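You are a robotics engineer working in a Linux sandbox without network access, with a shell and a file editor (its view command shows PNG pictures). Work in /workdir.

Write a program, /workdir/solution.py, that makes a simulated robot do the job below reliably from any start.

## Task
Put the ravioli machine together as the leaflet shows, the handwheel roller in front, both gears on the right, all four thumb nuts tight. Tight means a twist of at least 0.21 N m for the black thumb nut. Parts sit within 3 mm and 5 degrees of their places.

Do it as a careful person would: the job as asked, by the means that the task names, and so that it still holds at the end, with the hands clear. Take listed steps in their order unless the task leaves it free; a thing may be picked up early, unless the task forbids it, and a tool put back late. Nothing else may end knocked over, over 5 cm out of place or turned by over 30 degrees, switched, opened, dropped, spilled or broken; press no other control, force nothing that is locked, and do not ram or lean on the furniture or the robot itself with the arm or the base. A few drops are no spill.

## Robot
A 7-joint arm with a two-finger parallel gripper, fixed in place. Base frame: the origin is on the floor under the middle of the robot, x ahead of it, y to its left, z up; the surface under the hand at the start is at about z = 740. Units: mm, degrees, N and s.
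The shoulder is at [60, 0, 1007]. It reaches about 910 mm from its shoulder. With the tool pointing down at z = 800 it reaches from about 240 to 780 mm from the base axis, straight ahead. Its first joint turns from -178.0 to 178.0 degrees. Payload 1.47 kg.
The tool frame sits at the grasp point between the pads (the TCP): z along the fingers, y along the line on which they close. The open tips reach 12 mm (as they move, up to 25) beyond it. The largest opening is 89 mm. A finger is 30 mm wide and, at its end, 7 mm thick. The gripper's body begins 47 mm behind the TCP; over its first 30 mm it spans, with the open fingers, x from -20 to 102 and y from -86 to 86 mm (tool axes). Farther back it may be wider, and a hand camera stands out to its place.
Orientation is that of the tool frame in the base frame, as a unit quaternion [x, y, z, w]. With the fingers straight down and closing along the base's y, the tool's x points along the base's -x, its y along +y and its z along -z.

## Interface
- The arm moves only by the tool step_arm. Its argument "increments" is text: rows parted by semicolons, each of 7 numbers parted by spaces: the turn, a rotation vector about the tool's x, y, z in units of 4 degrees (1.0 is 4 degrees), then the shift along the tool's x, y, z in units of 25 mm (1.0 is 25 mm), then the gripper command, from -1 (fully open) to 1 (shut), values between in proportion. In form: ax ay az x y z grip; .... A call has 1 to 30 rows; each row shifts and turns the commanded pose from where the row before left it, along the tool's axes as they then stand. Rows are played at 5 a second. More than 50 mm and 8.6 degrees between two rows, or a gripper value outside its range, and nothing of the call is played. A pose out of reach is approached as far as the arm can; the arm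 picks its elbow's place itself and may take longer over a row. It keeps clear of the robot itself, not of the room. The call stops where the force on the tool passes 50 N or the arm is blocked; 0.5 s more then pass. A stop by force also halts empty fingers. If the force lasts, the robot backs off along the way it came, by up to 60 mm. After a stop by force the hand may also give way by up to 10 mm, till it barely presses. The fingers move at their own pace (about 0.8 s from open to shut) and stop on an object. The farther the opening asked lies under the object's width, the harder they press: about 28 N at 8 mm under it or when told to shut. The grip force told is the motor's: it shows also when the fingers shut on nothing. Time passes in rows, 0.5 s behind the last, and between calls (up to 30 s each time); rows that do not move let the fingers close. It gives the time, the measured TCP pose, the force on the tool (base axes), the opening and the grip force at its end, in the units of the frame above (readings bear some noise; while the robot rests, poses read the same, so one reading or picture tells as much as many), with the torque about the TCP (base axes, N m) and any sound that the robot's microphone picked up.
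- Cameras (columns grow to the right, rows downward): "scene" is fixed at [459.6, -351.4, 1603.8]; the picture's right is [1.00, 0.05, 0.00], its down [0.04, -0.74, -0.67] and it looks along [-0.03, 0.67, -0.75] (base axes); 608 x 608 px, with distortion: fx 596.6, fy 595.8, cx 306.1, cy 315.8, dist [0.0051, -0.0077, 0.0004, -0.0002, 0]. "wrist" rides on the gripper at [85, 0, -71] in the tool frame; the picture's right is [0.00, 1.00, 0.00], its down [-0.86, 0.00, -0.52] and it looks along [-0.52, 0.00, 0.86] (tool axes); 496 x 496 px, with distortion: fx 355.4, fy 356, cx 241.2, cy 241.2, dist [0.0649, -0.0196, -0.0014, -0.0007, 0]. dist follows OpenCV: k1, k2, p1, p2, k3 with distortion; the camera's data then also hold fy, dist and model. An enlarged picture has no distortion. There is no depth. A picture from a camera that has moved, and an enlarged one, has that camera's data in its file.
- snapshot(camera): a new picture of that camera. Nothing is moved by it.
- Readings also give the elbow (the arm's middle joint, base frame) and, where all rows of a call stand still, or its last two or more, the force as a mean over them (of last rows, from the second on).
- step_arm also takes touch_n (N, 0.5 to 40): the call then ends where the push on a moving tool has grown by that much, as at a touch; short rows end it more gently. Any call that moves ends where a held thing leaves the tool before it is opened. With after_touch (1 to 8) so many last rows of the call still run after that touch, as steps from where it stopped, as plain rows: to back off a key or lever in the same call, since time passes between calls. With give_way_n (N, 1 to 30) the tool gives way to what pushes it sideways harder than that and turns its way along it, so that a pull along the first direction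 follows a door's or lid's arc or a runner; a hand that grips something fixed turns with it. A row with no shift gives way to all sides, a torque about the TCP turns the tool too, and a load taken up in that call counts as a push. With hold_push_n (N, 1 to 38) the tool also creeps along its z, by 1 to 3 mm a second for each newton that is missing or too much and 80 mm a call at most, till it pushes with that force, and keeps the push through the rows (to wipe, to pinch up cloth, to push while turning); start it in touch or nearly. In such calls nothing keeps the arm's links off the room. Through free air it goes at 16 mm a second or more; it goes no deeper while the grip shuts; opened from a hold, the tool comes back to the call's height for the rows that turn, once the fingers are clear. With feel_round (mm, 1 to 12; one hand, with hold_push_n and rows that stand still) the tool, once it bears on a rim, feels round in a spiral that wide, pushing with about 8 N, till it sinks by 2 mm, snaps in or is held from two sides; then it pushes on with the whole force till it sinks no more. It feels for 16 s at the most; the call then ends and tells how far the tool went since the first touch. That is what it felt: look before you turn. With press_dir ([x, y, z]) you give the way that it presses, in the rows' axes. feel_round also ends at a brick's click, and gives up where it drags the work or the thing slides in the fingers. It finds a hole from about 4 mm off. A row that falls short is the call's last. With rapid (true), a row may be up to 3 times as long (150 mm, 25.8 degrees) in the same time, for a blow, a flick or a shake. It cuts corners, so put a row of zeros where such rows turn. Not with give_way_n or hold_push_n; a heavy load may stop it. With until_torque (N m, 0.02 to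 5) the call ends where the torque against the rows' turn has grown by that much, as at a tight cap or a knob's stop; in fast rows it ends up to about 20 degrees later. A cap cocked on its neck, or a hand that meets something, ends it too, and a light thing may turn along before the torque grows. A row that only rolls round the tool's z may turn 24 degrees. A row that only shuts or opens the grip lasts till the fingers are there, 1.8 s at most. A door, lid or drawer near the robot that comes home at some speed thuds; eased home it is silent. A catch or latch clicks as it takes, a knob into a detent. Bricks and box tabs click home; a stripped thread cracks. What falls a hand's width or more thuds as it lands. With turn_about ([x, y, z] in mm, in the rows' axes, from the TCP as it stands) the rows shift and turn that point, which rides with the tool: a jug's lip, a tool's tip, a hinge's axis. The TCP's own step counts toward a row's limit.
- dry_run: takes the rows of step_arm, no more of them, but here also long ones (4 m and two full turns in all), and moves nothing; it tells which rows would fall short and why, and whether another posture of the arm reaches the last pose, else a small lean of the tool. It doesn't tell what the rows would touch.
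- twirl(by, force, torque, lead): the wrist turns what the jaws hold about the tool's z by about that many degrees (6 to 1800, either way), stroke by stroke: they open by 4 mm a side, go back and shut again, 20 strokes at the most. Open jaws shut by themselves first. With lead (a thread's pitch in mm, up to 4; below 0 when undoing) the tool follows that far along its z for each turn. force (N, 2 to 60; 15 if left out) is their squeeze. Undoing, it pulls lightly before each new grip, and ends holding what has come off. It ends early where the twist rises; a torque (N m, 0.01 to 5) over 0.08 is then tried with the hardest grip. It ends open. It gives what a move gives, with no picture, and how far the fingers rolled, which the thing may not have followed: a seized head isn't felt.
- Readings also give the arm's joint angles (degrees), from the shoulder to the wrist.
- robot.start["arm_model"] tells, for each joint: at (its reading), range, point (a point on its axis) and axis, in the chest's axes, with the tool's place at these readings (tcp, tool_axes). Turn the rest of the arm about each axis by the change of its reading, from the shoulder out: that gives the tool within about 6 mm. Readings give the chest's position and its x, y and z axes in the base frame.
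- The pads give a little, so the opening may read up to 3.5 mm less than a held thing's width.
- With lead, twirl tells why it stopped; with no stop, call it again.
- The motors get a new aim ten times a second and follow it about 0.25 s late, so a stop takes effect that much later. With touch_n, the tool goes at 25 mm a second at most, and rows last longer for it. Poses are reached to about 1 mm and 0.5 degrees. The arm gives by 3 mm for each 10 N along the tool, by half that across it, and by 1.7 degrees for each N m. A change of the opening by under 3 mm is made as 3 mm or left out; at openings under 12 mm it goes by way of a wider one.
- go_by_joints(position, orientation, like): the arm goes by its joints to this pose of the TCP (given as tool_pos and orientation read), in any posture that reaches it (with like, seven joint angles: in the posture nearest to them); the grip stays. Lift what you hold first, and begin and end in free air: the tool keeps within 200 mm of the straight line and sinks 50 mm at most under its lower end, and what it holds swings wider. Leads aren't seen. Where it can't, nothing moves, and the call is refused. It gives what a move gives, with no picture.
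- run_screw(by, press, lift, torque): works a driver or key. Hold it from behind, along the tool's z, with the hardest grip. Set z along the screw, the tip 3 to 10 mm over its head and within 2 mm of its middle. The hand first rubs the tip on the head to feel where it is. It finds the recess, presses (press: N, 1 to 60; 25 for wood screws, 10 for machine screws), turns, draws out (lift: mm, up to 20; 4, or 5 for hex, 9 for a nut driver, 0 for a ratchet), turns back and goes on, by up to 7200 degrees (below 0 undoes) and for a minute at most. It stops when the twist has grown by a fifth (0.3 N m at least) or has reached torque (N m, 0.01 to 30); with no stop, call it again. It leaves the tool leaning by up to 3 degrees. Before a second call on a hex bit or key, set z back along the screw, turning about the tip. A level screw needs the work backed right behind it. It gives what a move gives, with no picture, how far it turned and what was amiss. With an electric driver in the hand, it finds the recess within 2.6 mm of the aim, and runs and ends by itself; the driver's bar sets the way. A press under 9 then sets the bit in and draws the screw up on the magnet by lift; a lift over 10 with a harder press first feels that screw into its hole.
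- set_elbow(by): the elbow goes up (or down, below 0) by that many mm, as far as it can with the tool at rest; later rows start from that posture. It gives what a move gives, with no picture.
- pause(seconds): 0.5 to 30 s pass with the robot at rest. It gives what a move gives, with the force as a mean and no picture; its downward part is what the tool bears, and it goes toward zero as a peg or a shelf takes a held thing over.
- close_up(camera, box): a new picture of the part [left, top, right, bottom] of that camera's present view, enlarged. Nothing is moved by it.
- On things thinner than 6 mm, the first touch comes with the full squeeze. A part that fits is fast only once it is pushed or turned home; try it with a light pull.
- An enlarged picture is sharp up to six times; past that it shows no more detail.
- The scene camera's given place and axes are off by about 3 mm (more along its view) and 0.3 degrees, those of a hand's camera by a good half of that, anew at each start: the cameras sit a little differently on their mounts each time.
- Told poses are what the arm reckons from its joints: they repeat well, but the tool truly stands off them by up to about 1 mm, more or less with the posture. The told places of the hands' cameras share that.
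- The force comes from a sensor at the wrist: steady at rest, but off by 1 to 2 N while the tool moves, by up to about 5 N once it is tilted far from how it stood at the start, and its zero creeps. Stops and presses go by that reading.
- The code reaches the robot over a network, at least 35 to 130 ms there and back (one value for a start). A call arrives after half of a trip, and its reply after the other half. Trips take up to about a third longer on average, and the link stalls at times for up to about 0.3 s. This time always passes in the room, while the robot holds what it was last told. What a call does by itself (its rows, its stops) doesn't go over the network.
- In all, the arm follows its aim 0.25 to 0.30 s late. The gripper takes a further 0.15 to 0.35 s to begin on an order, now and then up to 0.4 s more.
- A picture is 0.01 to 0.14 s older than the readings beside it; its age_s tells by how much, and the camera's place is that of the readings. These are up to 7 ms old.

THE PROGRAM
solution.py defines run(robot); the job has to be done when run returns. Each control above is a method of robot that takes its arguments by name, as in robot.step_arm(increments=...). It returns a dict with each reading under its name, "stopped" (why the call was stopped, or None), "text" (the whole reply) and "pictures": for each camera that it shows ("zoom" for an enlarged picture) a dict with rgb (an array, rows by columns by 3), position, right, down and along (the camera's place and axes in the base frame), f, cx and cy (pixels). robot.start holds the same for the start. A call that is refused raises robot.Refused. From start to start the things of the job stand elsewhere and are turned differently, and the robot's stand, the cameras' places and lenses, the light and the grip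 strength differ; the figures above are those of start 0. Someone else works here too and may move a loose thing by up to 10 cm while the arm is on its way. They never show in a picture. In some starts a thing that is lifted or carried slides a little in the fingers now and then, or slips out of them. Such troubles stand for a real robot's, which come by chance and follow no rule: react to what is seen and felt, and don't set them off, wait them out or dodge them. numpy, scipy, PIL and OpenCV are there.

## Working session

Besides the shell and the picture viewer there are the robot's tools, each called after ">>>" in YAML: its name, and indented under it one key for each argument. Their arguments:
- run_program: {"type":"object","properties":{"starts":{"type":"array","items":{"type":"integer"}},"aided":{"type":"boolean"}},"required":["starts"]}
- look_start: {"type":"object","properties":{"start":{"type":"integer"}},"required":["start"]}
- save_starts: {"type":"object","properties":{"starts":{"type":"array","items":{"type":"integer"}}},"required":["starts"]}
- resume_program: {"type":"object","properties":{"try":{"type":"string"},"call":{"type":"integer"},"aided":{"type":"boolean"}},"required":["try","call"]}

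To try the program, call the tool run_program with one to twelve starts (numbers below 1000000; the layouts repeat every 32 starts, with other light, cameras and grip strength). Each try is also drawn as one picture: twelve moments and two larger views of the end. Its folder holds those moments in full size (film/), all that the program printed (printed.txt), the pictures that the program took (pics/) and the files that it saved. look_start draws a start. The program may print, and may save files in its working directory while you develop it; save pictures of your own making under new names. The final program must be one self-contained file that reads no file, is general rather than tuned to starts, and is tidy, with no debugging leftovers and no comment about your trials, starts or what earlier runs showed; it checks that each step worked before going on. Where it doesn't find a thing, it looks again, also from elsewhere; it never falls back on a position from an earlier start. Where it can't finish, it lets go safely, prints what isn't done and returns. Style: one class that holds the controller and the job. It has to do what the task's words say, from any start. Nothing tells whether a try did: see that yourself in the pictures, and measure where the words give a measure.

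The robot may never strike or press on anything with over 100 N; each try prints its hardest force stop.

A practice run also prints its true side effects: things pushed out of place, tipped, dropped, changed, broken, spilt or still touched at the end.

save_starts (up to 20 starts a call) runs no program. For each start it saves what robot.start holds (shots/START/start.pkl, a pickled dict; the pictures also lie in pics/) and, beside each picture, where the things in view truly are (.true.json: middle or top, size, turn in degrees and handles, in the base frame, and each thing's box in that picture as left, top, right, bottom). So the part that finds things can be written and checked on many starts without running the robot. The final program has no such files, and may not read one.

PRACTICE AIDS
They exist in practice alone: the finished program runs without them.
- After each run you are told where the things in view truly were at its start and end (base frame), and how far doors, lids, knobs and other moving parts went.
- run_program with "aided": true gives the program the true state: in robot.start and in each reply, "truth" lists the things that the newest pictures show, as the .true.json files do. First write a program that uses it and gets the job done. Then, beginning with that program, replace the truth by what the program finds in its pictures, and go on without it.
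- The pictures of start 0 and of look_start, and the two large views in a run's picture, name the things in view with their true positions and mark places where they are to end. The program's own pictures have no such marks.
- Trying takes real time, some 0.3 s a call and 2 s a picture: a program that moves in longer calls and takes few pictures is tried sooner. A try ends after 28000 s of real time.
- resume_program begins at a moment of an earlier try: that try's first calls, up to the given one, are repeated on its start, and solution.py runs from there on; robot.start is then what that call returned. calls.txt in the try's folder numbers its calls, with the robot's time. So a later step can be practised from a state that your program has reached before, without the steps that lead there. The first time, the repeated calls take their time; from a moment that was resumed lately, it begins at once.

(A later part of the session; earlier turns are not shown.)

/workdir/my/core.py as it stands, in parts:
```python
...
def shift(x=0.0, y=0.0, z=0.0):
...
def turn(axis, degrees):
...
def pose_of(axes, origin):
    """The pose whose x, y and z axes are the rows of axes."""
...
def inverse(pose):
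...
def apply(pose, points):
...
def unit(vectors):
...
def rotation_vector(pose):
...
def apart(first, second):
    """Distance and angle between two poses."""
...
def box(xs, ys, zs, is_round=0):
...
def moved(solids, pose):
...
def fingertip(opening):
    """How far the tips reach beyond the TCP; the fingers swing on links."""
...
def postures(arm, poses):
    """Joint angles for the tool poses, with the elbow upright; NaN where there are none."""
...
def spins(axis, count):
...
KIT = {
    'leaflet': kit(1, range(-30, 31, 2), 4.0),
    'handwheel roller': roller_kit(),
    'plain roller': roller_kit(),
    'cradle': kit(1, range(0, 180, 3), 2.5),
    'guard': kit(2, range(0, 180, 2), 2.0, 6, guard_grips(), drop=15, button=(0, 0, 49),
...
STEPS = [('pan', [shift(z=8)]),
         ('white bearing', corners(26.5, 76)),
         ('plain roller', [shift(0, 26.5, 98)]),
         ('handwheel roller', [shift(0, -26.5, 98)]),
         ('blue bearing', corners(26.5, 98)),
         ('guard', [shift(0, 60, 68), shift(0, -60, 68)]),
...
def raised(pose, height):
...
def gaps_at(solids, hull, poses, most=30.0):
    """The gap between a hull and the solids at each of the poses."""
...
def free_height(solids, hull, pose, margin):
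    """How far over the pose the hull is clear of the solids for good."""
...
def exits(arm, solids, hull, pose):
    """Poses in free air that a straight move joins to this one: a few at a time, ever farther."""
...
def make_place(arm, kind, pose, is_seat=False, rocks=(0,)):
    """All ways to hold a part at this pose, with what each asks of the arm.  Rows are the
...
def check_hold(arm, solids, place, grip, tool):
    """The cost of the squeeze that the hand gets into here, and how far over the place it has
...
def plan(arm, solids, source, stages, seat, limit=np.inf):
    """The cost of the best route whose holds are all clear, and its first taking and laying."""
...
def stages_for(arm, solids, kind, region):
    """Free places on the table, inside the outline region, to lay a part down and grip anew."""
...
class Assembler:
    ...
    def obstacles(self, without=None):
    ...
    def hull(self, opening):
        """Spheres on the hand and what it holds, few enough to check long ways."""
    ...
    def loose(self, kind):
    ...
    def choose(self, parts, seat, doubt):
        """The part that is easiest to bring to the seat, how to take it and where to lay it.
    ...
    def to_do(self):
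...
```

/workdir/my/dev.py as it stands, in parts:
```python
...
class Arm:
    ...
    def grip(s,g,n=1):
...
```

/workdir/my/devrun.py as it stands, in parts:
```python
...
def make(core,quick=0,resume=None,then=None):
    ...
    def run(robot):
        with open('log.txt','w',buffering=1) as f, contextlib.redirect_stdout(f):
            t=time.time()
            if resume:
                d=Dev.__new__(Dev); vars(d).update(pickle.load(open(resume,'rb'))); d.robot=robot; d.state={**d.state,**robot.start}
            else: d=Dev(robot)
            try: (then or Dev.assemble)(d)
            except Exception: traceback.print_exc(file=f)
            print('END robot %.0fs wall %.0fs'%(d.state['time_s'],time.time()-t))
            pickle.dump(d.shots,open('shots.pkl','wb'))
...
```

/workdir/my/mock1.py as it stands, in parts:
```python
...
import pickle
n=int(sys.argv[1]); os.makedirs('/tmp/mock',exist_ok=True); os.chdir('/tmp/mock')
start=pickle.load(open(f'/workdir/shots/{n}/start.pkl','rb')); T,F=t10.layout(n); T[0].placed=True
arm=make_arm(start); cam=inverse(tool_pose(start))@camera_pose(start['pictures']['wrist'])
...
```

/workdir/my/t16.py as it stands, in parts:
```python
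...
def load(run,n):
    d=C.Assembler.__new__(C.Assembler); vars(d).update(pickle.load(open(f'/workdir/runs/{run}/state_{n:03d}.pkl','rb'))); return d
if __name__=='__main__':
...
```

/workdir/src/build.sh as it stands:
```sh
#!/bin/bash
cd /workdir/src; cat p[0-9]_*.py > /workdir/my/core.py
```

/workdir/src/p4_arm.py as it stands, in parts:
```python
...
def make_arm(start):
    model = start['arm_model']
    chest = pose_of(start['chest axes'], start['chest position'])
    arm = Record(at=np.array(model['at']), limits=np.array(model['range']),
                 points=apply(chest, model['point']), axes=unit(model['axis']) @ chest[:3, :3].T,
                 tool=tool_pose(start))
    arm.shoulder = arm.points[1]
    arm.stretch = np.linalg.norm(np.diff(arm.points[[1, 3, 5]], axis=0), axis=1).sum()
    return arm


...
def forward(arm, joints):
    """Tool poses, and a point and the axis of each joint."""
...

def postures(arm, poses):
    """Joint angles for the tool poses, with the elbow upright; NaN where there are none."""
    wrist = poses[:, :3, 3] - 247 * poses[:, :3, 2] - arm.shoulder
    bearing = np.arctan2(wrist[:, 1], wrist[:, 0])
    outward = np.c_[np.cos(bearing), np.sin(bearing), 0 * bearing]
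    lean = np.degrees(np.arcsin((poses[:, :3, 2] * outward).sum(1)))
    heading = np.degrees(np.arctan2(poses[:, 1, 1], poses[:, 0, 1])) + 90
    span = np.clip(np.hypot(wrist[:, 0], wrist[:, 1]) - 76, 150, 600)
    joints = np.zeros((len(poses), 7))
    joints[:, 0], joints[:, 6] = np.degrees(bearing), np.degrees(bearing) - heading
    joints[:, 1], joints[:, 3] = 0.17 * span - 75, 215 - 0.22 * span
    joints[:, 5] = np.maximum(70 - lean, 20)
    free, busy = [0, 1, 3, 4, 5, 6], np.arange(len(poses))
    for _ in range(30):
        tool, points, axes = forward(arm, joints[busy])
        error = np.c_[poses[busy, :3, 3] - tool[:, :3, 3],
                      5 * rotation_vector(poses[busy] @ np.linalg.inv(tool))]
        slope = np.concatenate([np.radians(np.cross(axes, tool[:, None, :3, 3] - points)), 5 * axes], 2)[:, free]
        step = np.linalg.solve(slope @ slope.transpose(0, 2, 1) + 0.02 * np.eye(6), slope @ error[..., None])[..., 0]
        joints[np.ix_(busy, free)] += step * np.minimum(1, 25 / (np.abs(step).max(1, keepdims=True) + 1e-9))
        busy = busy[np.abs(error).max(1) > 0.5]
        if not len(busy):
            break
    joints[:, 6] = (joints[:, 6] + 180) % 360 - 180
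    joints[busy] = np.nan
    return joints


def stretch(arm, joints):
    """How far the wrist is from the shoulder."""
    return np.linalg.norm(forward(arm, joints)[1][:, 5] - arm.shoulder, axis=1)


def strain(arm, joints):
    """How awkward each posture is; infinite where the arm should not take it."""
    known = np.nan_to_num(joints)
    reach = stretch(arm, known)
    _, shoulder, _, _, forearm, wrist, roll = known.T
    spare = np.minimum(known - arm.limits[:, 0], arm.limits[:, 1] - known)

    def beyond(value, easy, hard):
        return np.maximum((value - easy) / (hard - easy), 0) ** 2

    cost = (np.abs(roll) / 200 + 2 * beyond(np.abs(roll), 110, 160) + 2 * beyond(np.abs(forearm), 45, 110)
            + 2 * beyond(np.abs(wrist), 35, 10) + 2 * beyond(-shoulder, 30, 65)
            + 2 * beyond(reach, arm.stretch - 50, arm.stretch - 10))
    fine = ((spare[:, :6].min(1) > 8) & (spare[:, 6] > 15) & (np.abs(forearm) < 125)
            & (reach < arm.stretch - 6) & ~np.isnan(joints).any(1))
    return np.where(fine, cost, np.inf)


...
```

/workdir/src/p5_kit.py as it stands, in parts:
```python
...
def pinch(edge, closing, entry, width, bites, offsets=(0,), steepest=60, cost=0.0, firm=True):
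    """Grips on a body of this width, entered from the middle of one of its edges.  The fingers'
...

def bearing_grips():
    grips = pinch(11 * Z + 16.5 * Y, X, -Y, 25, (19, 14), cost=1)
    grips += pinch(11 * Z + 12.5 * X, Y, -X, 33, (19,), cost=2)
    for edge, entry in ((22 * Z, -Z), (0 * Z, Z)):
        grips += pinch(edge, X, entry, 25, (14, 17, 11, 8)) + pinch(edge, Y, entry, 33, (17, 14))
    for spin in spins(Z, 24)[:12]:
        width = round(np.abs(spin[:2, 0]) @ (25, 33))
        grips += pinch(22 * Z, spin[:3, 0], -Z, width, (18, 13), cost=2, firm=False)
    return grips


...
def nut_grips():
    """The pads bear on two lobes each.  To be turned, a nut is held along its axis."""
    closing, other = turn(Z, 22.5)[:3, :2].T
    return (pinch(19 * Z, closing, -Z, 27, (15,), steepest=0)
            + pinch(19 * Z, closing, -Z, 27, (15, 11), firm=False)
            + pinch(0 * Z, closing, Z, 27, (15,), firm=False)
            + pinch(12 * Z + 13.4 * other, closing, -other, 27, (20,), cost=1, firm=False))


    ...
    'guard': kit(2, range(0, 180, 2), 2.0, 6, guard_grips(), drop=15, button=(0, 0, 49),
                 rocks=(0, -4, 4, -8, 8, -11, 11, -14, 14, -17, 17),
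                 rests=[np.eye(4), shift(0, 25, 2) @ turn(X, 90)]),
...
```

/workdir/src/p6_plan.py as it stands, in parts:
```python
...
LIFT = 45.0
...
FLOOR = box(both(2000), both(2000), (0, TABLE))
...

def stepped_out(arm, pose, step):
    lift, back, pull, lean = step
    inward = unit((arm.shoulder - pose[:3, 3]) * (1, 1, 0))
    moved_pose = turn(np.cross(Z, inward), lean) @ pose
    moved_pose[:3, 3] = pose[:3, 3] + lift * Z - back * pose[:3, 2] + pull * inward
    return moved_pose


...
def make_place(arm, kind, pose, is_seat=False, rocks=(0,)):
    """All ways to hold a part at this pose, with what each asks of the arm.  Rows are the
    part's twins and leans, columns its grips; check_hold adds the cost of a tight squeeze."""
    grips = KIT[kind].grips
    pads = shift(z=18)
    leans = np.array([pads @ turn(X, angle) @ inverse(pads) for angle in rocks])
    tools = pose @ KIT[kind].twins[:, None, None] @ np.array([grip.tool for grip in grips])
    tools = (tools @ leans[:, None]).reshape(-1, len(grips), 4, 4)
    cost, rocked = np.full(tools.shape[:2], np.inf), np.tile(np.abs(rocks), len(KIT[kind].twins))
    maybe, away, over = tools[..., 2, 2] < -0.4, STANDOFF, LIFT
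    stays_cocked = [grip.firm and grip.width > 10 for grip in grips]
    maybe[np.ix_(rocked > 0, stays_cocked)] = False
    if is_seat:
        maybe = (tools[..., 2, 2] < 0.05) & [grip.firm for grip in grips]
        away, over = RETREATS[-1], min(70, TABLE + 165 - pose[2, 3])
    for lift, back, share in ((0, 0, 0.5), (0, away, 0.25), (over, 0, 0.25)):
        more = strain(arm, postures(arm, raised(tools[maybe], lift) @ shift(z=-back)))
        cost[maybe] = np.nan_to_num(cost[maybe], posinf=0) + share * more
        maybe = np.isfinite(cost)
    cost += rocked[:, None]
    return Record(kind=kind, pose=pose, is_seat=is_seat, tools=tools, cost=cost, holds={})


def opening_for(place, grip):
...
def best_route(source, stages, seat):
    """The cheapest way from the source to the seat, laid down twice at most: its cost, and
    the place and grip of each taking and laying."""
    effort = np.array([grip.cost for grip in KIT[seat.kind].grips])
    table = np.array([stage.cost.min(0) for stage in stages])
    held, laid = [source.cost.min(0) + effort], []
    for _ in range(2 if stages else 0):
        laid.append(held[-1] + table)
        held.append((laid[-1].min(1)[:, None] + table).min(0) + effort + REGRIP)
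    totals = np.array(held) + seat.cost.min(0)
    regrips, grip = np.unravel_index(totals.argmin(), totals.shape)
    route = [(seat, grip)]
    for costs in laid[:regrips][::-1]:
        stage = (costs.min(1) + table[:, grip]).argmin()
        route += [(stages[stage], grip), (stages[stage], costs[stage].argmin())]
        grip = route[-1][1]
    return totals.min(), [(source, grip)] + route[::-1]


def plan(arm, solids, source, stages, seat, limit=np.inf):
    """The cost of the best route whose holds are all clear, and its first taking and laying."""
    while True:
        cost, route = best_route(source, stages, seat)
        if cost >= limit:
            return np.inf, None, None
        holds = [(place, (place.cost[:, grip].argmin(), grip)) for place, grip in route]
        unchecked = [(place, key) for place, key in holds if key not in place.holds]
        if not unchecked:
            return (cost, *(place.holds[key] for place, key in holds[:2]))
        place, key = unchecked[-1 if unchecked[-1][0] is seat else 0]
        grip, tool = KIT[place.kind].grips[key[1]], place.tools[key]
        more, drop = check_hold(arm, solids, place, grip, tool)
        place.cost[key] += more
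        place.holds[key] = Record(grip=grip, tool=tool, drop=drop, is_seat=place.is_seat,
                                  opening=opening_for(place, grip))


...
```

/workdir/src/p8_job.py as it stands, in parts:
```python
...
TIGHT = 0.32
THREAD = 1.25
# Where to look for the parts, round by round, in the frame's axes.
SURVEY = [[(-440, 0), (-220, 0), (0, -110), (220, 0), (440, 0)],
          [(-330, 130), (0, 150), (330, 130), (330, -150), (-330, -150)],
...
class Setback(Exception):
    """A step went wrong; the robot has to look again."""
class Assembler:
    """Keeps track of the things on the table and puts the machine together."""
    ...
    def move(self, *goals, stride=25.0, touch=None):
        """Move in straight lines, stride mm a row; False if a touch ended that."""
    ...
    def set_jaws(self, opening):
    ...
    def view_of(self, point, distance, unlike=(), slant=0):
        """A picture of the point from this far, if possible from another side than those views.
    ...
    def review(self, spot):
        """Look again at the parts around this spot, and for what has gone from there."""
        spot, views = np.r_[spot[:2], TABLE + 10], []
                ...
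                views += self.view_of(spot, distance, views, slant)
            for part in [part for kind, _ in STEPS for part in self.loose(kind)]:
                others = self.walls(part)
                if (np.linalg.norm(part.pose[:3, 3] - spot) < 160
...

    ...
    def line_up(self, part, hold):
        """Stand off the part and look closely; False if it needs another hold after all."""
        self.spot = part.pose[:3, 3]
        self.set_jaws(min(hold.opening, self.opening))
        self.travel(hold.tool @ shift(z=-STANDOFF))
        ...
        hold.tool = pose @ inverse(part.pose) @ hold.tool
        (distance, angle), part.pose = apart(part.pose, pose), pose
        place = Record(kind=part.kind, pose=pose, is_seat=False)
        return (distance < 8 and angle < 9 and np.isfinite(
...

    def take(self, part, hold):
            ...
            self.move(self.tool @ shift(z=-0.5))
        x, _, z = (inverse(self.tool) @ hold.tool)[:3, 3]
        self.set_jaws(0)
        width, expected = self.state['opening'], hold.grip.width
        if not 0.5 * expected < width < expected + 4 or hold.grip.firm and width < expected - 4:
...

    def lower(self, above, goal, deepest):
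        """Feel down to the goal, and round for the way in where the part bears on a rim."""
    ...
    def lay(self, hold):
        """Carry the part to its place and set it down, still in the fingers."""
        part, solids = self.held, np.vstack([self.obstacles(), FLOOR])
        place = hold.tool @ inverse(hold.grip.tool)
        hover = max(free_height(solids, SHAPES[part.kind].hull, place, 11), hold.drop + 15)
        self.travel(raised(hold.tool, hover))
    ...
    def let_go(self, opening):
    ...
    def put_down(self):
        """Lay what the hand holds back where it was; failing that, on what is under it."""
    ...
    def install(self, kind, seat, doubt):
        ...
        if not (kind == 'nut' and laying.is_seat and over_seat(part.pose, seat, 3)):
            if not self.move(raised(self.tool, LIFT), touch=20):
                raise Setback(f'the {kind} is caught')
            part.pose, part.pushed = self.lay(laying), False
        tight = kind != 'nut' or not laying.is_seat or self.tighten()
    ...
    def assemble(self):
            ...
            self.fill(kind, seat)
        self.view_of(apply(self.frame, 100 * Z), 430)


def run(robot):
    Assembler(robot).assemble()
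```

```bash
cd /workdir/my; cat > t19.py <<'EOF'
from t16 import *
d=load('024_start12',128); kind,seat=d.to_do()[0]
a,b,part=d.choose(d.loose(kind),seat,0)
d.held,d.in_hand,d.opening=part,C.inverse(a.grip.tool),a.grip.width
solids=np.vstack([d.obstacles(),C.FLOOR]); hull=d.hull(52)
place=b.tool@C.inverse(b.grip.tool)
hover=max(C.free_height(solids,C.SHAPES[kind].hull,place,11),b.drop+15); g=C.raised(b.tool,hover)
print(hover,C.gaps_at(solids,hull,[g]),C.postures(d.arm,np.array([b.tool,g])),C.postures(d.arm,a.tool[None]))
for batch in C.exits(d.arm,solids,hull,g): print([(e.length,e.easy,e.joints) for e in batch])
d=load('024_start12',302); kind,seat=d.to_do()[0]; p=d.loose(kind)[0]; print(C.inverse(d.frame)@p.pose, p.pose[:3,3])
solids=d.obstacles(p)
src=C.make_place(d.arm,kind,p.pose,rocks=C.KIT[kind].rocks); print(np.isfinite(src.cost).sum())
ok=0
for key in zip(*np.nonzero(np.isfinite(src.cost[::7]))):
    key=(key[0]*7,key[1]); g=C.KIT[kind].grips[key[1]]; c=C.check_hold(d.arm,solids,src,g,src.tools[key])[0]
    if np.isfinite(c): ok+=1; print(key[1],g.width,g.tool[:3,2],g.tool[:3,3],'%.1f %.1f'%(c,src.cost[key]),end=' | ')
st=C.stages_for(d.arm,solids,kind,d.region); print(ok,len(st))
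goal=C.make_place(d.arm,kind,seat,True); print(C.plan(d.arm,solids,C.make_place(d.arm,kind,C.shift(500,0,740)),st,goal)[0], sum(np.isfinite(goal.cost[k]) for k in goal.holds), len(goal.holds))
EOF
python3 t19.py | cut -c1-1500
```

```text
48.0 [12.] [[  8.4  44.6   0.  142.8 -20.8 -82.4 -96.7]
 [  7.8  33.8   0.  147.4 -21.8 -76.7 -94.5]] [[ 60.8  20.2   0.  124.3 -28.8  36.2 -48.9]]
[]
[]
[(np.float64(55.0), np.True_, array([  6.9,  21.3,   0. , 150.9, -23.9, -68.3, -90.7]))]
[(np.float64(95.0), np.False_, array([ 14.7,  -8.5,   0. , 143.9, 152.9,  33.4, 105.3]))]
[(np.float64(150.0), np.False_, array([ 16.4, -14.4,   0. , 140.2, 147.3,  24.5, 112.9])), (np.float64(137.0), np.False_, array([ 14.4, -15.4,   0. , 150.6, 152.2,  33.4, 105.8]))]
[(np.float64(220.0), np.False_, array([ 19.2, -19.4,   0. , 134.5, 135.1,  14.5, 127.4])), (np.float64(192.0), np.False_, array([ 16.4, -21.7,   0. , 146.7, 146.3,  23.8, 114. ]))]
[(np.float64(262.0), np.False_, array([ 19.8, -26.8,   0. , 140.7, 133.3,  13.3, 129.4])), (np.float64(268.0), np.False_, array([ 19. , -11.5,   0. , 127.1, 135.8,  15. , 126.5]))]
[(np.float64(322.0), np.False_, array([ 14.1, -27.7,   0. , 149.2, 152.5,  34.9, 106.2])), (np.float64(328.0), np.False_, array([ 14.6, -12. ,   0. , 135.7, 154.7,  36.7, 103.9]))]
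[(np.float64(455.5), np.False_, array([ 13.7, -11.4,   0. , 133.3, 152.2,  35.5, 106.4])), (np.float64(456.0), np.False_, array([  8.7, -30. ,   0. , 166.1, 158.4,  68.7,  94.8]))]
[[   0.9    0.     0.5 -235.3]
 [   0.5   -0.    -0.9 -143.9]
 [  -0.     1.    -0.    16.5]
 [   0.     0.     0.     1. ]] [332.7 240.4 756.5]
582
2 25 [ 0.  -0.7  0.7] [ 0.  26.5  4.2] 0.1 0.1 | 4 25 [ 0.  -0.9  0.5] [ 0.  27.2  6.2] 0.1 0.1 | 6 25 [ 0.  -1.   0.3] [ 0.  25.8  8.5] 0.1 0.1 | 7 25 [ 0.  -1.   0.3] [ 0.  25.8  8.5] 0.1 2.6 | 8 25 [ 0. -1.  0.] [ 0.  22.6 11. ] 0.1 0.3 | 9 25 [ 0. -1.  0.] [ 0.  22.6 11. ] 0.1 2.0 | 10 25 [ 0.  -1.  -0.3] [ 0.  25.8 13.5] 0.1 1.3 | 11 25 [ 0.  -1.  -0.3] [ 0.  25.8 13.5] 0.1 1.7 | 12 25 [ 0.  -0.9 -0.5] [ 0.  27.2 15.8] 0.1 2.3 | 13 25 [ 0.  -0.9 -0.5] [ 0.  27.2 15.8] 0.1 2.0 | 20 25 [ 0.  -0.7  0.7] [ 0.  31.5  4.2] 0.1 0.1 | 22 25 [ 0.  -0.9  0.5] [ 0.  32.2  6.2] 0.1 0.1 | 24 25 [ 0.  -1.   0.3] [ 0.  30.8  8.5] 0.1 0.1 | 25 25 [ 0.  -1.   0.3] [ 0.  30.8  8.5] 0.1 2.6 | 26 25 [ 0. -1.  0.] [ 0.  27.6 11. ] 0.1 0.3 | 27 25 [ 0. -1.  0.] [ 0.  27.6 11. ] 0.1 1.9 | 28 25 [ 0.  -1.  -0.3] [ 0.  30.8 13.5] 0.1 1.2 | 29 25 [ 0.  -1.  -0.3] [ 0.  30.8 13.5] 0.1 1.6 | 30 25 [ 0.  -0.9 -0.5] [ 0.  32.2 15.8] 0.1 2.2 | 31 25 [ 0.  -0.9 -0.5] [ 0.  32.2 15.8] 0.1 1.9 | 20 120
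6.581959331516886 52 141
```

```bash
cd /workdir/src; python3 - <<'EOF'
p=open('p4_arm.py').read()
a=p.index('def postures('); b=p.index('def stretch(')
p=p[:a]+'''def rough_postures(arm, poses):
    """Joint angles that would reach the poses if the tool leaned only in the arm's plane."""
    flange = poses[:, :3, 3] - 247 * poses[:, :3, 2] - arm.shoulder
    bearing = np.arctan2(flange[:, 1], flange[:, 0])
    outward = poses[:, 0, 2] * np.cos(bearing) + poses[:, 1, 2] * np.sin(bearing)
    lean = np.arctan2(outward, -poses[:, 2, 2])
    out = np.hypot(flange[:, 0], flange[:, 1]) - 76 * np.cos(lean)
    up = flange[:, 2] - 76 * np.sin(lean)
    upper, lower = arm.links
    bend = np.arccos(np.clip((out**2 + up**2 - upper**2 - lower**2) / (2 * upper * lower), -1, 0.97))
    shoulder = np.arctan2(out, up) - np.arctan2(lower * np.sin(bend), upper + lower * np.cos(bend))
    joints = np.zeros((len(poses), 7))
    joints[:, [0, 1, 3]] = np.degrees(np.c_[bearing, shoulder, bend]) + (0, -10, 23)
    joints[:, 5] = 180 - np.degrees(lean) - joints[:, 1] - joints[:, 3]
    joints[:, 6] = np.degrees(bearing - np.arctan2(poses[:, 1, 1], poses[:, 0, 1])) - 90
    return joints


def postures(arm, poses):
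    """Joint angles for the tool poses, with the elbow upright; NaN where there are none."""
    joints = rough_postures(arm, poses)
    free, busy = [0, 1, 3, 4, 5, 6], np.arange(len(poses))
    for _ in range(25):
        tool, points, axes = forward(arm, joints[busy])
        error = np.c_[poses[busy, :3, 3] - tool[:, :3, 3],
                      5 * rotation_vector(poses[busy] @ inverse(tool))]
        swept = np.radians(np.cross(axes, tool[:, None, :3, 3] - points))
        slope = np.concatenate([swept, 5 * axes], 2)[:, free]
        step = np.linalg.solve(slope @ slope.transpose(0, 2, 1) + 0.02 * np.eye(6),
                               slope @ error[..., None])[..., 0]
        joints[np.ix_(busy, free)] += step / np.maximum(1, np.abs(step).max(1, keepdims=True) / 25)
        busy = busy[np.abs(error).max(1) > 0.5]
        if not len(busy):
            break
    joints[:, 6] = (joints[:, 6] + 180) % 360 - 180
    joints[busy] = np.nan
    return joints


'''+p[b:]
p=p.replace("    arm.stretch = np.linalg.norm(np.diff(arm.points[[1, 3, 5]], axis=0), axis=1).sum()\n","    arm.links = np.linalg.norm(np.diff(arm.points[[1, 3, 5]], axis=0), axis=1)\n    arm.stretch = arm.links.sum()\n")
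p=p.replace('''    cost = (np.abs(roll) / 200 + 2 * beyond(np.abs(roll), 110, 160) + 2 * beyond(np.abs(forearm), 45, 110)
            + 2 * beyond(np.abs(wrist), 35, 10) + 2 * beyond(-shoulder, 30, 65)
            + 2 * beyond(reach, arm.stretch - 50, arm.stretch - 10))''','''    cost = np.abs(roll) / 200 + 2 * (
        beyond(np.abs(roll), 110, 160) + beyond(np.abs(forearm), 45, 110)
        + beyond(np.abs(wrist), 35, 10) + beyond(-wrist, 50, 85) + beyond(-shoulder, 30, 65)
        + beyond(elbow, 145, 170) + beyond(reach, arm.stretch - 50, arm.stretch - 10))''')
p=p.replace("_, shoulder, _, _, forearm, wrist, roll = known.T","_, shoulder, _, elbow, forearm, wrist, roll = known.T")
open('p4_arm.py','w').write(p)
EOF
sh build.sh; cd ../my; sed -i "s/vars(d).update(pickle.load(open(f'\/workdir\/runs\/{run}\/state_{n:03d}.pkl','rb'))); return d/vars(d).update(pickle.load(open(f'\/workdir\/runs\/{run}\/state_{n:03d}.pkl','rb'))); d.arm.links=np.linalg.norm(np.diff(d.arm.points[[1,3,5]],axis=0),axis=1); return d/" t16.py
cat > t20.py <<'EOF'
from t16 import *
import time
d=load('024_start12',302); arm=d.arm; rng=np.random.default_rng(0)
q=np.c_[rng.uniform(-60,80,3000),rng.uniform(-40,70,3000),np.zeros(3000),rng.uniform(40,165,3000),rng.uniform(-80,80,3000),rng.uniform(-80,120,3000),rng.uniform(-150,150,3000)]
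P=C.forward(arm,q)[0]; k=(P[:,2,2]<0)&(P[:,2,3]>750)&(P[:,2,3]<1150)&(np.hypot(P[:,0,3],P[:,1,3])>280)&(np.abs(q[:,5])>15); q=q[k];P=P[k]
t=time.process_time(); j=C.postures(arm,P); print(len(q),'nan',np.isnan(j[:,0]).mean(),'other',(np.abs(j-q).max(1)>3).mean(),'flip',(np.abs(j[:,4])>110).mean(),time.process_time()-t)
table=C.moved(C.box((0,1),(0,1),(0,1)),C.shift())
for kind in ('blue bearing','white bearing','nut','guard'):
    E=C.KIT[kind]; ok=[]
    for rest in E.rests:
        good=set()
        for spin in C.spins(C.Z,5):
            pl=C.make_place(arm,kind,C.shift(560,100,740)@spin@rest)
            for g in range(0,len(E.grips)):
                if g not in good and np.isfinite(pl.cost[:,g].min()):
                    for t in np.argsort(pl.cost[:,g])[:2]:
                        if np.isfinite(pl.cost[t,g]) and np.isfinite(C.check_hold(arm,table,pl,E.grips[g],pl.tools[t,g])[0]): good.add(g); break
        ok.append(good)
    print(kind); print(np.array([[len(a&b) for b in ok] for a in ok]))
    if kind=='blue bearing':
        for j in (2,3): print([(E.grips[g].width,E.grips[g].tool[:3,2].round(1).tolist(),round(E.grips[g].cost,1)) for g in sorted(ok[0]&ok[j])][::2])
EOF
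python3 t20.py | cut -c1-600; python3 t18.py | sed 's/np.float64//g' | head -8
```

```text
793 nan 0.0 other 0.006305170239596469 flip 0.0 0.02746336100000002
blue bearing
[[480   0   0   0]
 [  0  96   0   0]
 [  0   0  16   0]
 [  0   0   0  32]]
[]
[]
white bearing
[[480   0   0   0]
 [  0  96   0   0]
 [  0   0  16   0]
 [  0   0   0  32]]
nut
[[34  0  0]
 [ 0 16  0]
 [ 0  0 16]]
guard
[[256   0]
 [  0  10]]
024_start12 128
handwheel roller w 52 c0.0 tilt 0.0 seat 60.0 0.5s
   to part ((0.0), (25.0), array([ 16. ,  12.1,   0. , 111.8,  10.4,  43.5,  53.9]), array([ 53.5,   8.6,   0. , 118.1,  -0. ,  53.3, -80.6])) 0.1s
   carry ((95.0), (95.0), array([ 53.5,  15.2,   0. , 122.1,  -0. ,  42.7, -80.6]), array([ -8.3,  12.7,   0. , 128.5, -82.8, -44.6, -44.2])) 0.3s
024_start12 302
no blue bearing lies where the hand can take it
024_start2 88
white bearing w 33 c2.8 tilt 5.0 STAGE 0.0 13.5s
```

```bash
cd /workdir/src; python3 - <<'EOF'
p=open('p5_kit.py').read()
p=p.replace('''def bearing_grips():
''','''def roll_over(edge, down, aside, width):
    """Slanting grips to roll a part over one of its edges.  The fingers stay clear of the two
    faces that meet there, which look down and aside."""
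    grips = []
    for angle, flip in itertools.product(np.radians((30, 45, 60)), spins(Z, 2)):
        sin, cos, closing = np.sin(angle), np.cos(angle), np.cross(down, aside)
        entry = cos * down + sin * aside
        tips = edge - (2.5 + 16 * sin) * down - (2.5 + 16 * cos) * aside
        tool = pose_of([np.cross(closing, entry), closing, entry], tips) @ flip
        grips.append(Record(tool=tool @ shift(z=-fingertip(width)), width=width, firm=False, cost=3))
    return grips


def bearing_grips():
''')
p=p.replace('''        grips += pinch(edge, X, entry, 25, (14, 17, 11, 8)) + pinch(edge, Y, entry, 33, (17, 14))
''','''        grips += pinch(edge, X, entry, 25, (14, 17, 11, 8)) + pinch(edge, Y, entry, 33, (17, 14))
        grips += roll_over(22 * Z - edge + 16.5 * Y, entry, Y, 25)
        grips += roll_over(22 * Z - edge + 12.5 * X, entry, X, 33)
''')
p=p.replace('''            + pinch(12 * Z + 13.4 * other, closing, -other, 27, (20,), cost=1, firm=False))''','''            + pinch(12 * Z + 13.4 * other, closing, -other, 27, (20,), cost=1, firm=False)
            + roll_over(13.4 * other, -Z, other, 27) + roll_over(19 * Z + 13.4 * other, Z, other, 27))''')
p=p.replace("rocks=(0, -4, 4, -8, 8, -11, 11, -14, 14, -17, 17),","rocks=(0, -4, 4, -7, 7, -10, 10, -13, 13, -17, 17),")
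open('p5_kit.py','w').write(p)
p=open('p6_plan.py').read()
p=p.replace("cost += rocked[:, None]","cost += rocked[:, None] ** 1.5 / 2")
p=p.replace("laid down twice at most","laid down three times at most").replace("for _ in range(2 if stages else 0):","for _ in range(3 if stages else 0):")
open('p6_plan.py','w').write(p)
EOF
sh build.sh; cd ../my; python3 t20.py | cut -c1-400; python3 t18.py | sed 's/np.float64//g' | grep -v "^   "
```

```text
793 nan 0.0 other 0.006305170239596469 flip 0.0 0.027218940000000025
blue bearing
[[490   0   4   4]
 [  0 106   4   4]
 [  4   4  26   0]
 [  4   4   0  42]]
[(33, [0.5, 0.0, -0.9], 3), (33, [0.7, 0.0, -0.7], 3)]
[(25, [0.0, 0.5, -0.9], 3), (25, [0.0, 0.7, -0.7], 3)]
white bearing
[[490   0   4   4]
 [  0 106   4   4]
 [  4   4  26   0]
 [  4   4   0  42]]
nut
[[39  0  4]
 [ 0 21  4]
 [ 4  4 26]]
guard
[[256   0]
 [  0  10]]
024_start12 128
handwheel roller w 52 c0.0 tilt 0.0 seat 60.0 0.5s
024_start12 302
blue bearing w 25 c3.0 tilt 45.0 STAGE 45.0 11.6s
024_start2 88
white bearing w 33 c2.8 tilt 5.0 STAGE 0.0 15.1s
024_start2 116
white bearing w 25 c0.0 tilt 5.0 seat 0.0 1.2s
024_start0 127
handwheel roller w 52 c0.0 tilt 15.0 seat 60.0 0.5s
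024_start10 216
guard w 4 c0.5 tilt 7.0 seat 0.0 14.0s
024_start10 230
guard w 4 c0.0 tilt 13.0 seat 0.0 6.7s
```

```bash
cd /workdir/src; python3 - <<'EOF'
p=open('p6_plan.py').read()
p=p.replace('''        place.holds[key] = Record(grip=grip, tool=tool, drop=drop, is_seat=place.is_seat,
                                  opening=opening_for(place, grip))''','''        twin = KIT[place.kind].twins[key[0] * len(KIT[place.kind].twins) // len(place.tools)]
        place.holds[key] = Record(grip=grip, tool=tool, drop=drop, is_seat=place.is_seat,
                                  place=place.pose @ twin, opening=opening_for(place, grip))''')
p=p.replace('''def stepped_out(arm, pose, step):
    lift, back, pull, lean = step
    inward = unit((arm.shoulder - pose[:3, 3]) * (1, 1, 0))
    moved_pose = turn(np.cross(Z, inward), lean) @ pose
    moved_pose[:3, 3] = pose[:3, 3] + lift * Z - back * pose[:3, 2] + pull * inward
    return moved_pose
''','''def stepped_out(arm, pose, step):
    lift, back, pull, lean = step
    inward = unit((arm.shoulder - pose[:3, 3]) * (1, 1, 0))
    result = turn(np.cross(Z, inward), lean) @ pose
    result[:3, 3] = pose[:3, 3] + lift * Z - back * pose[:3, 2] + pull * inward
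    return result
''')
open('p6_plan.py','w').write(p)

p=open('p8_job.py').read()
p=p.replace('''            for part in [part for kind, _ in STEPS for part in self.loose(kind)]:
''','''            for part in [thing for thing in self.things if not thing.placed]:
''')
p=p.replace('''        """Look again at the parts around this spot, and for what has gone from there."""''','''        """Look again at the things around this spot, and for what has gone from there."""''')
p=p.replace('''        self.spot = part.pose[:3, 3]
        self.set_jaws(min(''','''        part.pose, self.spot = hold.place, hold.place[:3, 3]
        self.set_jaws(min(''')
p=p.replace('''        (distance, angle), part.pose = apart(part.pose, pose), pose
''','''        distance, angle = apart(part.pose, pose)
        part.pose = hold.place = pose
''')
p=p.replace('''        x, _, z = (inverse(self.tool) @ hold.tool)[:3, 3]
        self.set_jaws(0)''','''        x, _, z = (inverse(self.tool) @ hold.tool)[:3, 3]
        hold.unladen = self.state['wrist_force'][2]
        self.set_jaws(0)''')
p=p.replace('''    def lower(self, above''','''    def lift(self, part, hold):
        """Lift the part.  A guard that the pads hold aslant can jam in its rack; the rack is
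        then set down a little nearer, where the hand can stand more upright."""
        if not self.move(raised(self.tool, LIFT), touch=20):
            raise Setback(f'the {part.kind} is caught')
        if part.kind == 'guard' and hold.unladen - self.state['wrist_force'][2] > GUARD_WEIGHT + 0.45:
            self.move(stepped_out(self.arm, self.tool, (-LIFT, 0, 20, 0)), stride=5, touch=6)
            self.let_go(hold.opening)
            raise Setback('the rack came up with the guard')

    def lower(self, above''')
p=p.replace('''        part, solids = self.held, np.vstack([self.obstacles(), FLOOR])
        place = hold.tool @ inverse(hold.grip.tool)
''','''        part, place, solids = self.held, hold.place, np.vstack([self.obstacles(), FLOOR])
''')
p=p.replace('''            if not self.move(raised(self.tool, LIFT), touch=20):
                raise Setback(f'the {kind} is caught')
            part.pose, part.pushed''','''            self.lift(part, taking)
            part.pose, part.pushed''')
p=p.replace("THREAD = 1.25\n","THREAD = 1.25\nGUARD_WEIGHT = 0.35\n")
p=p.replace('''        self.view_of(apply(self.frame, 100 * Z), 430)


def run(robot):
    Assembler(robot).assemble()''','''
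    def finish(self):
        """Leave the hand empty and clear of everything, and tell how far the job got."""
        with suppress(Setback):
            if self.held:
                self.put_down()
        if self.frame is None:
            print('Not done: nothing has been put together.')
            return
        self.view_of(apply(self.frame, 100 * Z), 430)
        left = [kind for kind, _ in self.to_do()]
        print(f'Not done: {", ".join(left)}.' if left else 'The machine is put together.')


def run(robot):
    assembler = Assembler(robot)
    try:
        assembler.assemble()
    except Setback as setback:
        print(f'Giving up: {setback}.')
    assembler.finish()''')
open('p8_job.py','w').write(p)
p=open('../my/devrun.py').read()
p=p.replace("            except Exception: traceback.print_exc(file=f)\n","            except C.Setback as e: print('GIVE UP',e)\n            except Exception: traceback.print_exc(file=f)\n            try: d.finish()\n            except Exception: traceback.print_exc(file=f)\n")
open('../my/devrun.py','w').write(p)
p=open('../my/lg').read()
p=p.replace('''if [ -z "$3" ]; then''','''if [ "$3" = s ]; then awk '/^==/{last=$0} /Setback|REFUSED|heard|GIVE|END|Error|Not done|together|STAGE|FEEL/{ if(last!="" && $0!=last) print last; last=""; print}' $f | uniq | cut -c1-150 | head -${4:-24}
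elif [ -z "$3" ]; then''')
open('../my/lg','w').write(p)
EOF
sh build.sh; cd ..; cat solution.py; (cd my; timeout 560 python3 mock1.py 12; grep -vE "^   #|^frame e|^SEEN|^in hand|^line_up" /tmp/mock/log.txt | cut -c1-130 | tail -32)
```

```text
import sys; sys.path.insert(0,'/workdir/my')
import core, devrun
run = devrun.make(core, quick=3)
frame [601.0 176.9 740.0] [ -0.0  -0.0 -44.8] mount [0.0 0.0 0.0] [0.0 0.0 0.0]
gather 5 views 0s: lea[ 62 215   0] han[-331  -20   36] pla[-329   60   36] cra[-330   20    0] gua[323   0   6] gua[326  40   6] 
== #21 pan -> [-0.0  0.0  8.0]  from [ 442.7 -133.5   -0.0] w3 c0.8 tilt15 | seat drop 0.0 tilt15 (0s cpu)
== #43 white bearing -> [-85.0  26.5  76.0]  from [-221.0  -95.6    0.0] w25 c0.0 tilt0 | seat drop 0.0 tilt0 (2s cpu)
== #58 white bearing -> [-85.0 -26.5  76.0]  from [-413.9 -134.6    0.0] w25 c0.0 tilt0 | seat drop 0.0 tilt0 (2s cpu)
== #71 white bearing -> [85.0 26.5 76.0]  from [-167.2   -8.4    0.0] w25 c0.0 tilt0 | seat drop 0.0 tilt0 (2s cpu)
== #86 white bearing -> [ 85.0 -26.5  76.0]  from [-92.4 120.4   0.0] w33 c0.0 tilt0 | STAGE drop 0.0 tilt0 (12s cpu)
== #100 white bearing -> [ 85.0 -26.5  76.0]  from [ 320.7 -148.9    0.0] w25 c0.0 tilt0 | seat drop 0.0 tilt0 (1s cpu)
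== #113 plain roller -> [ 0.0 26.5 98.0]  from [-329.4   59.9   36.0] w52 c0.0 tilt15 | seat drop 0.0 tilt15 (1s cpu)
== #129 handwheel roller -> [  0.0 -26.5  98.0]  from [-330.7  -19.6   36.0] w52 c0.0 tilt0 | seat drop 0.0 tilt60 (1s cpu)
== #144 blue bearing -> [-85.0  26.5  98.0]  from [-448.2 -190.7   -0.0] w25 c1.0 tilt0 | seat drop 0.0 tilt0 (3s cpu)
== #159 blue bearing -> [-85.0 -26.5  98.0]  from [-248.8 -175.6    0.0] w25 c1.8 tilt15 | seat drop 2.5 tilt15 (4s cpu)
== #172 blue bearing -> [85.0 26.5 98.0]  from [-135.9 -210.3   -0.0] w25 c1.0 tilt0 | seat drop 16.0 tilt0 (2s cpu)
== #186 blue bearing -> [ 85.0 -26.5  98.0]  from [ -34.6 -129.4   -0.0] w25 c1.8 tilt15 | seat drop 14.5 tilt15 (1s cpu)
== #200 guard -> [ 0.0 60.0 68.0]  from [323.2  -0.0   6.0] w4 c2.2 tilt30 | seat drop 12.0 tilt30 (4s cpu)
== #214 guard -> [ -0.0 -60.0  68.0]  from [325.8  40.3   6.0] w4 c3.0 tilt45 | seat drop 12.0 tilt45 (3s cpu)
== #229 bar -> [-85.0   0.0 120.0]  from [ 218.4 -132.1   -0.0] w24 c0.0 tilt0 | seat drop 0.0 tilt0 (0s cpu)
== #244 bar -> [ 85.0   0.0 120.0]  from [154.0 -81.7  -0.0] w24 c0.8 tilt15 | seat drop 0.0 tilt15 (0s cpu)
== #260 nut -> [-85.0  60.0 132.0]  from [ 126.0 -196.7   -0.0] w27 c0.0 tilt0 | seat drop 0.0 tilt0 (0s cpu)
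== #275 nut -> [-85.0 -60.0 132.0]  from [  44.4 -161.4   -0.0] w27 c0.0 tilt0 | seat drop 0.0 tilt0 (0s cpu)
== #291 nut -> [ 85.0  60.0 132.0]  from [-144.7 -147.1   -0.0] w27 c0.0 tilt0 | seat drop 0.0 tilt0 (0s cpu)
== #307 nut -> [ 85.0 -60.0 132.0]  from [ -58.0 -212.7    0.0] w27 c0.0 tilt0 | seat drop 0.0 tilt0 (0s cpu)
== #322 hopper -> [ -0.0   0.0 132.0]  from [330.3 111.5  -0.0] w3 c3.5 tilt46 | seat drop 0.0 tilt46 (0s cpu)
The machine is put together.
END robot 577s wall 48s
```

```bash
cd /workdir/my; sed -i "s#os.makedirs('/tmp/mock',exist_ok=True); os.chdir('/tmp/mock')#os.makedirs(f'/tmp/mock/{n}',exist_ok=True); os.chdir(f'/tmp/mock/{n}')#" mock1.py; export OMP_NUM_THREADS=1 OPENBLAS_NUM_THREADS=1; seq 0 15 | timeout 570 xargs -P2 -n1 python3 mock1.py 2>&1 | tail -5; for n in $(seq 0 15); do echo "$n: $(grep -cE 'STAGE' /tmp/mock/$n/log.txt) staged; $(grep -E 'Setback|GIVE|Error|Not done|END' /tmp/mock/$n/log.txt | uniq | tr '\n' ' ' | cut -c1-200)"; done
```

```text
0: 0 staged; END robot 550s wall 40s 
1: 0 staged; Setback: a white bearing is missing. END robot 590s wall 39s 
2: 3 staged; END robot 637s wall 76s 
3: 0 staged; Setback: a white bearing is missing. END robot 597s wall 41s 
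4: 0 staged; END robot 543s wall 39s 
5: 2 staged; END robot 579s wall 60s 
6: 1 staged; END robot 556s wall 44s 
7: 0 staged; END robot 566s wall 45s 
8: 1 staged; END robot 568s wall 52s 
9: 0 staged; END robot 546s wall 38s 
10: 2 staged; END robot 611s wall 76s 
11: 0 staged; END robot 551s wall 39s 
12: 1 staged; END robot 577s wall 50s 
13: 0 staged; END robot 556s wall 39s 
14: 2 staged; END robot 599s wall 61s 
15: 0 staged; Setback: a blue bearing is missing. Setback: the fingers cannot get at the blue bearing. Setback: no blue bearing lies where the hand can take it. 
```

>>> run_program:
  starts: [1,3,15,2]
  aided: true

```text
start 1: the program ran to its end; ended at 899 s after 341 calls; force stops 0; side effects: none; picture: runs/025_start1/film.png
truly, at the start (base frame, mm): white lower bearing middle [486.0, 477.0, 751.0], turned 143.0 degrees; blue upper bearing middle [734.0, 256.0, 751.0], turned -87.0 degrees; white lower bearing middle [372.0, 297.0, 751.0], turned -150.0 degrees; blue upper bearing middle [685.0, 148.0, 751.0], turned -27.0 degrees; white lower bearing middle [533.0, 200.0, 751.0], turned 180.0 degrees; blue upper bearing middle [376.0, 469.0, 751.0], turned 99.0 degrees; white lower bearing middle [383.0, 377.0, 751.0], turned 151.0 degrees; blue upper bearing middle [455.0, 385.0, 751.0], turned 96.0 degrees; handwheel roller middle [555.0, 357.0, 776.0], turned -90.0 degrees; plain roller middle [635.0, 342.0, 776.0], turned -90.0 degrees; catch pan middle [434.0, -371.0, 750.0], turned -164.0 degrees; yellow finger guard middle [552.0, -199.0, 771.0], turned -87.0 degrees; clamp bar middle [443.0, -119.0, 754.0], turned -78.0 degrees; yellow finger guard middle [592.0, -197.0, 771.0], turned -87.0 degrees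; clamp bar middle [413.0, -211.0, 754.0], turned -84.0 degrees; filling hopper middle [744.0, -263.0, 772.0], turned 75.0 degrees
truly, at the end (base frame, mm): white lower bearing middle [577.0, 135.0, 827.0], turned 90.0 degrees; blue upper bearing middle [523.0, -35.0, 849.0], turned -91.0 degrees; white lower bearing middle [577.0, -35.0, 827.0], turned 90.0 degrees; blue upper bearing middle [577.0, -35.0, 849.0], turned -90.0 degrees; white lower bearing middle [523.0, -35.0, 827.0], turned 90.0 degrees; blue upper bearing middle [524.0, 135.0, 849.0], turned 90.0 degrees; white lower bearing middle [524.0, 135.0, 827.0], turned 90.0 degrees; blue upper bearing middle [576.0, 135.0, 849.0], turned 90.0 degrees; handwheel roller middle [523.0, 58.0, 838.0], turned -90.0 degrees; plain roller middle [577.0, 42.0, 838.0], turned -90.0 degrees; catch pan middle [551.0, 49.0, 758.0], turned -90.0 degrees; yellow finger guard middle [610.0, 49.0, 833.0], turned 90.0 degrees; clamp bar middle [551.0, 135.0, 874.0], turned -90.0 degrees; yellow finger guard middle [490.0, 51.0, 833.0], turned 90.0 degrees; clamp bar middle [550.0, -35.0, 874.0], turned -90.0 degrees; filling hopper middle [549.0, 50.0, 904.0], turned -90.0 degrees

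start 3: the program ran to its end; ended at 971 s after 364 calls; force stops 0; side effects: none; picture: runs/025_start3/film.png
truly, at the start (base frame, mm): white lower bearing middle [145.0, 779.0, 751.0], turned -20.0 degrees; blue upper bearing middle [177.0, 470.0, 751.0], turned 124.0 degrees; white lower bearing middle [360.0, 541.0, 751.0], turned -148.0 degrees; blue upper bearing middle [53.0, 710.0, 751.0], turned 129.0 degrees; white lower bearing middle [212.0, 540.0, 751.0], turned -75.0 degrees; blue upper bearing middle [136.0, 527.0, 751.0], turned -145.0 degrees; white lower bearing middle [0.0, 512.0, 751.0], turned -174.0 degrees; blue upper bearing middle [217.0, 416.0, 751.0], turned -145.0 degrees; handwheel roller middle [220.0, 630.0, 776.0], turned -45.0 degrees; plain roller middle [287.0, 676.0, 776.0], turned -45.0 degrees; catch pan middle [587.0, 30.0, 750.0], turned -50.0 degrees; yellow finger guard middle [597.0, 173.0, 771.0], turned -45.0 degrees; clamp bar middle [431.0, 198.0, 754.0], turned -60.0 degrees; yellow finger guard middle [626.0, 202.0, 771.0], turned -45.0 degrees; clamp bar middle [464.0, 135.0, 754.0], turned -45.0 degrees; filling hopper middle [629.0, 285.0, 772.0], turned -42.0 degrees
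truly, at the end (base frame, mm): white lower bearing middle [430.0, 310.0, 827.0], turned 135.0 degrees; blue upper bearing middle [348.0, 468.0, 849.0], turned 135.0 degrees; white lower bearing middle [468.0, 347.0, 827.0], turned -45.0 degrees; blue upper bearing middle [468.0, 347.0, 849.0], turned 135.0 degrees; white lower bearing middle [310.0, 431.0, 827.0], turned -45.0 degrees; blue upper bearing middle [309.0, 430.0, 849.0], turned 135.0 degrees; white lower bearing middle [348.0, 468.0, 827.0], turned 135.0 degrees; blue upper bearing middle [430.0, 310.0, 849.0], turned 135.0 degrees; handwheel roller middle [364.0, 376.0, 838.0], turned -45.0 degrees; plain roller middle [413.0, 402.0, 838.0], turned -45.0 degrees; catch pan middle [389.0, 389.0, 758.0], turned 135.0 degrees; yellow finger guard middle [431.0, 432.0, 833.0], turned 135.0 degrees; clamp bar middle [329.0, 449.0, 874.0], turned -45.0 degrees; yellow finger guard middle [347.0, 346.0, 833.0], turned 135.0 degrees; clamp bar middle [449.0, 329.0, 874.0], turned -45.0 degrees; filling hopper middle [390.0, 389.0, 904.0], turned 135.0 degrees

start 15: the program ran to its end; ended at 1015 s after 410 calls; force stops 0; side effects: none; picture: runs/025_start15/film.png
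truly, at the start (base frame, mm): white lower bearing middle [373.0, 523.0, 751.0], turned -18.0 degrees; blue upper bearing middle [431.0, 372.0, 751.0], turned 66.0 degrees; white lower bearing middle [426.0, 522.0, 751.0], turned 173.0 degrees; blue upper bearing middle [363.0, 442.0, 751.0], turned -49.0 degrees; white lower bearing middle [351.0, 354.0, 751.0], turned -80.0 degrees; blue upper bearing middle [478.0, 443.0, 751.0], turned 141.0 degrees; white lower bearing middle [350.0, -139.0, 751.0], turned 112.0 degrees; blue upper bearing middle [417.0, 119.0, 751.0], turned -54.0 degrees; handwheel roller middle [554.0, 331.0, 776.0], turned -85.0 degrees; plain roller middle [635.0, 323.0, 776.0], turned -85.0 degrees; catch pan middle [410.0, -422.0, 750.0], turned 134.0 degrees; yellow finger guard middle [580.0, -291.0, 771.0], turned -108.0 degrees; clamp bar middle [519.0, -175.0, 754.0], turned -93.0 degrees; yellow finger guard middle [618.0, -304.0, 771.0], turned -108.0 degrees; clamp bar middle [463.0, -260.0, 754.0], turned -68.0 degrees; filling hopper middle [712.0, -61.0, 772.0], turned 82.0 degrees
truly, at the end (base frame, mm): white lower bearing middle [576.0, 85.0, 827.0], turned -90.0 degrees; blue upper bearing middle [523.0, -85.0, 849.0], turned 90.0 degrees; white lower bearing middle [524.0, 85.0, 827.0], turned 90.0 degrees; blue upper bearing middle [524.0, 85.0, 849.0], turned -90.0 degrees; white lower bearing middle [577.0, -85.0, 827.0], turned -90.0 degrees; blue upper bearing middle [577.0, 85.0, 849.0], turned 90.0 degrees; white lower bearing middle [523.0, -85.0, 827.0], turned 90.0 degrees; blue upper bearing middle [577.0, -85.0, 849.0], turned -90.0 degrees; handwheel roller middle [524.0, 7.0, 838.0], turned -90.0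 degrees; plain roller middle [577.0, -7.0, 838.0], turned -90.0 degrees; catch pan middle [551.0, 2.0, 761.0], turned -90.0 degrees; yellow finger guard middle [610.0, -1.0, 833.0], turned -90.0 degrees; clamp bar middle [551.0, -86.0, 874.0], turned -90.0 degrees; yellow finger guard middle [490.0, 0.0, 833.0], turned -90.0 degrees; clamp bar middle [551.0, 85.0, 874.0], turned -90.0 degrees; filling hopper middle [712.0, -61.0, 772.0], turned 82.0 degrees

start 2: the program ran to its end; ended at 693 s after 283 calls; force stops 0; side effects: none; picture: runs/025_start2/film.png
truly, at the start (base frame, mm): white lower bearing middle [146.0, 460.0, 751.0], turned -90.0 degrees; blue upper bearing middle [189.0, 774.0, 751.0], turned -9.0 degrees; white lower bearing middle [236.0, 586.0, 751.0], turned -163.0 degrees; blue upper bearing middle [247.0, 487.0, 751.0], turned -19.0 degrees; white lower bearing middle [347.0, 488.0, 751.0], turned 145.0 degrees; blue upper bearing middle [395.0, 453.0, 751.0], turned -136.0 degrees; white lower bearing middle [560.0, 531.0, 751.0], turned 80.0 degrees; blue upper bearing middle [144.0, 596.0, 751.0], turned -85.0 degrees; handwheel roller middle [366.0, 600.0, 776.0], turned -35.0 degrees; plain roller middle [424.0, 657.0, 776.0], turned -35.0 degrees; catch pan middle [694.0, 23.0, 750.0], turned 171.0 degrees; yellow finger guard middle [731.0, 183.0, 771.0], turned -60.0 degrees; clamp bar middle [518.0, 239.0, 754.0], turned -129.0 degrees; yellow finger guard middle [765.0, 203.0, 771.0], turned -60.0 degrees; clamp bar middle [568.0, 128.0, 754.0], turned -46.0 degrees; filling hopper middle [880.0, 287.0, 772.0], turned 60.0 degrees
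truly, at the end (base frame, mm): white lower bearing middle [610.0, 347.0, 827.0], turned -45.0 degrees; blue upper bearing middle [609.0, 348.0, 849.0], turned -45.0 degrees; white lower bearing middle [451.0, 430.0, 827.0], turned 135.0 degrees; blue upper bearing middle [489.0, 467.0, 849.0], turned -45.0 degrees; white lower bearing middle [489.0, 467.0, 827.0], turned 135.0 degrees; blue upper bearing middle [572.0, 310.0, 849.0], turned 135.0 degrees; white lower bearing middle [572.0, 310.0, 827.0], turned -45.0 degrees; blue upper bearing middle [451.0, 431.0, 849.0], turned -45.0 degrees; handwheel roller middle [506.0, 376.0, 838.0], turned -45.0 degrees; plain roller middle [554.0, 403.0, 838.0], turned -45.0 degrees; catch pan middle [532.0, 388.0, 758.0], turned 135.0 degrees; yellow finger guard middle [573.0, 431.0, 833.0], turned -45.0 degrees; clamp bar middle [518.0, 239.0, 754.0], turned -129.0 degrees; yellow finger guard middle [765.0, 203.0, 771.0], turned -60.0 degrees; clamp bar middle [568.0, 128.0, 754.0], turned -46.0 degrees; filling hopper middle [880.0, 287.0, 772.0], turned 60.0 degrees
```

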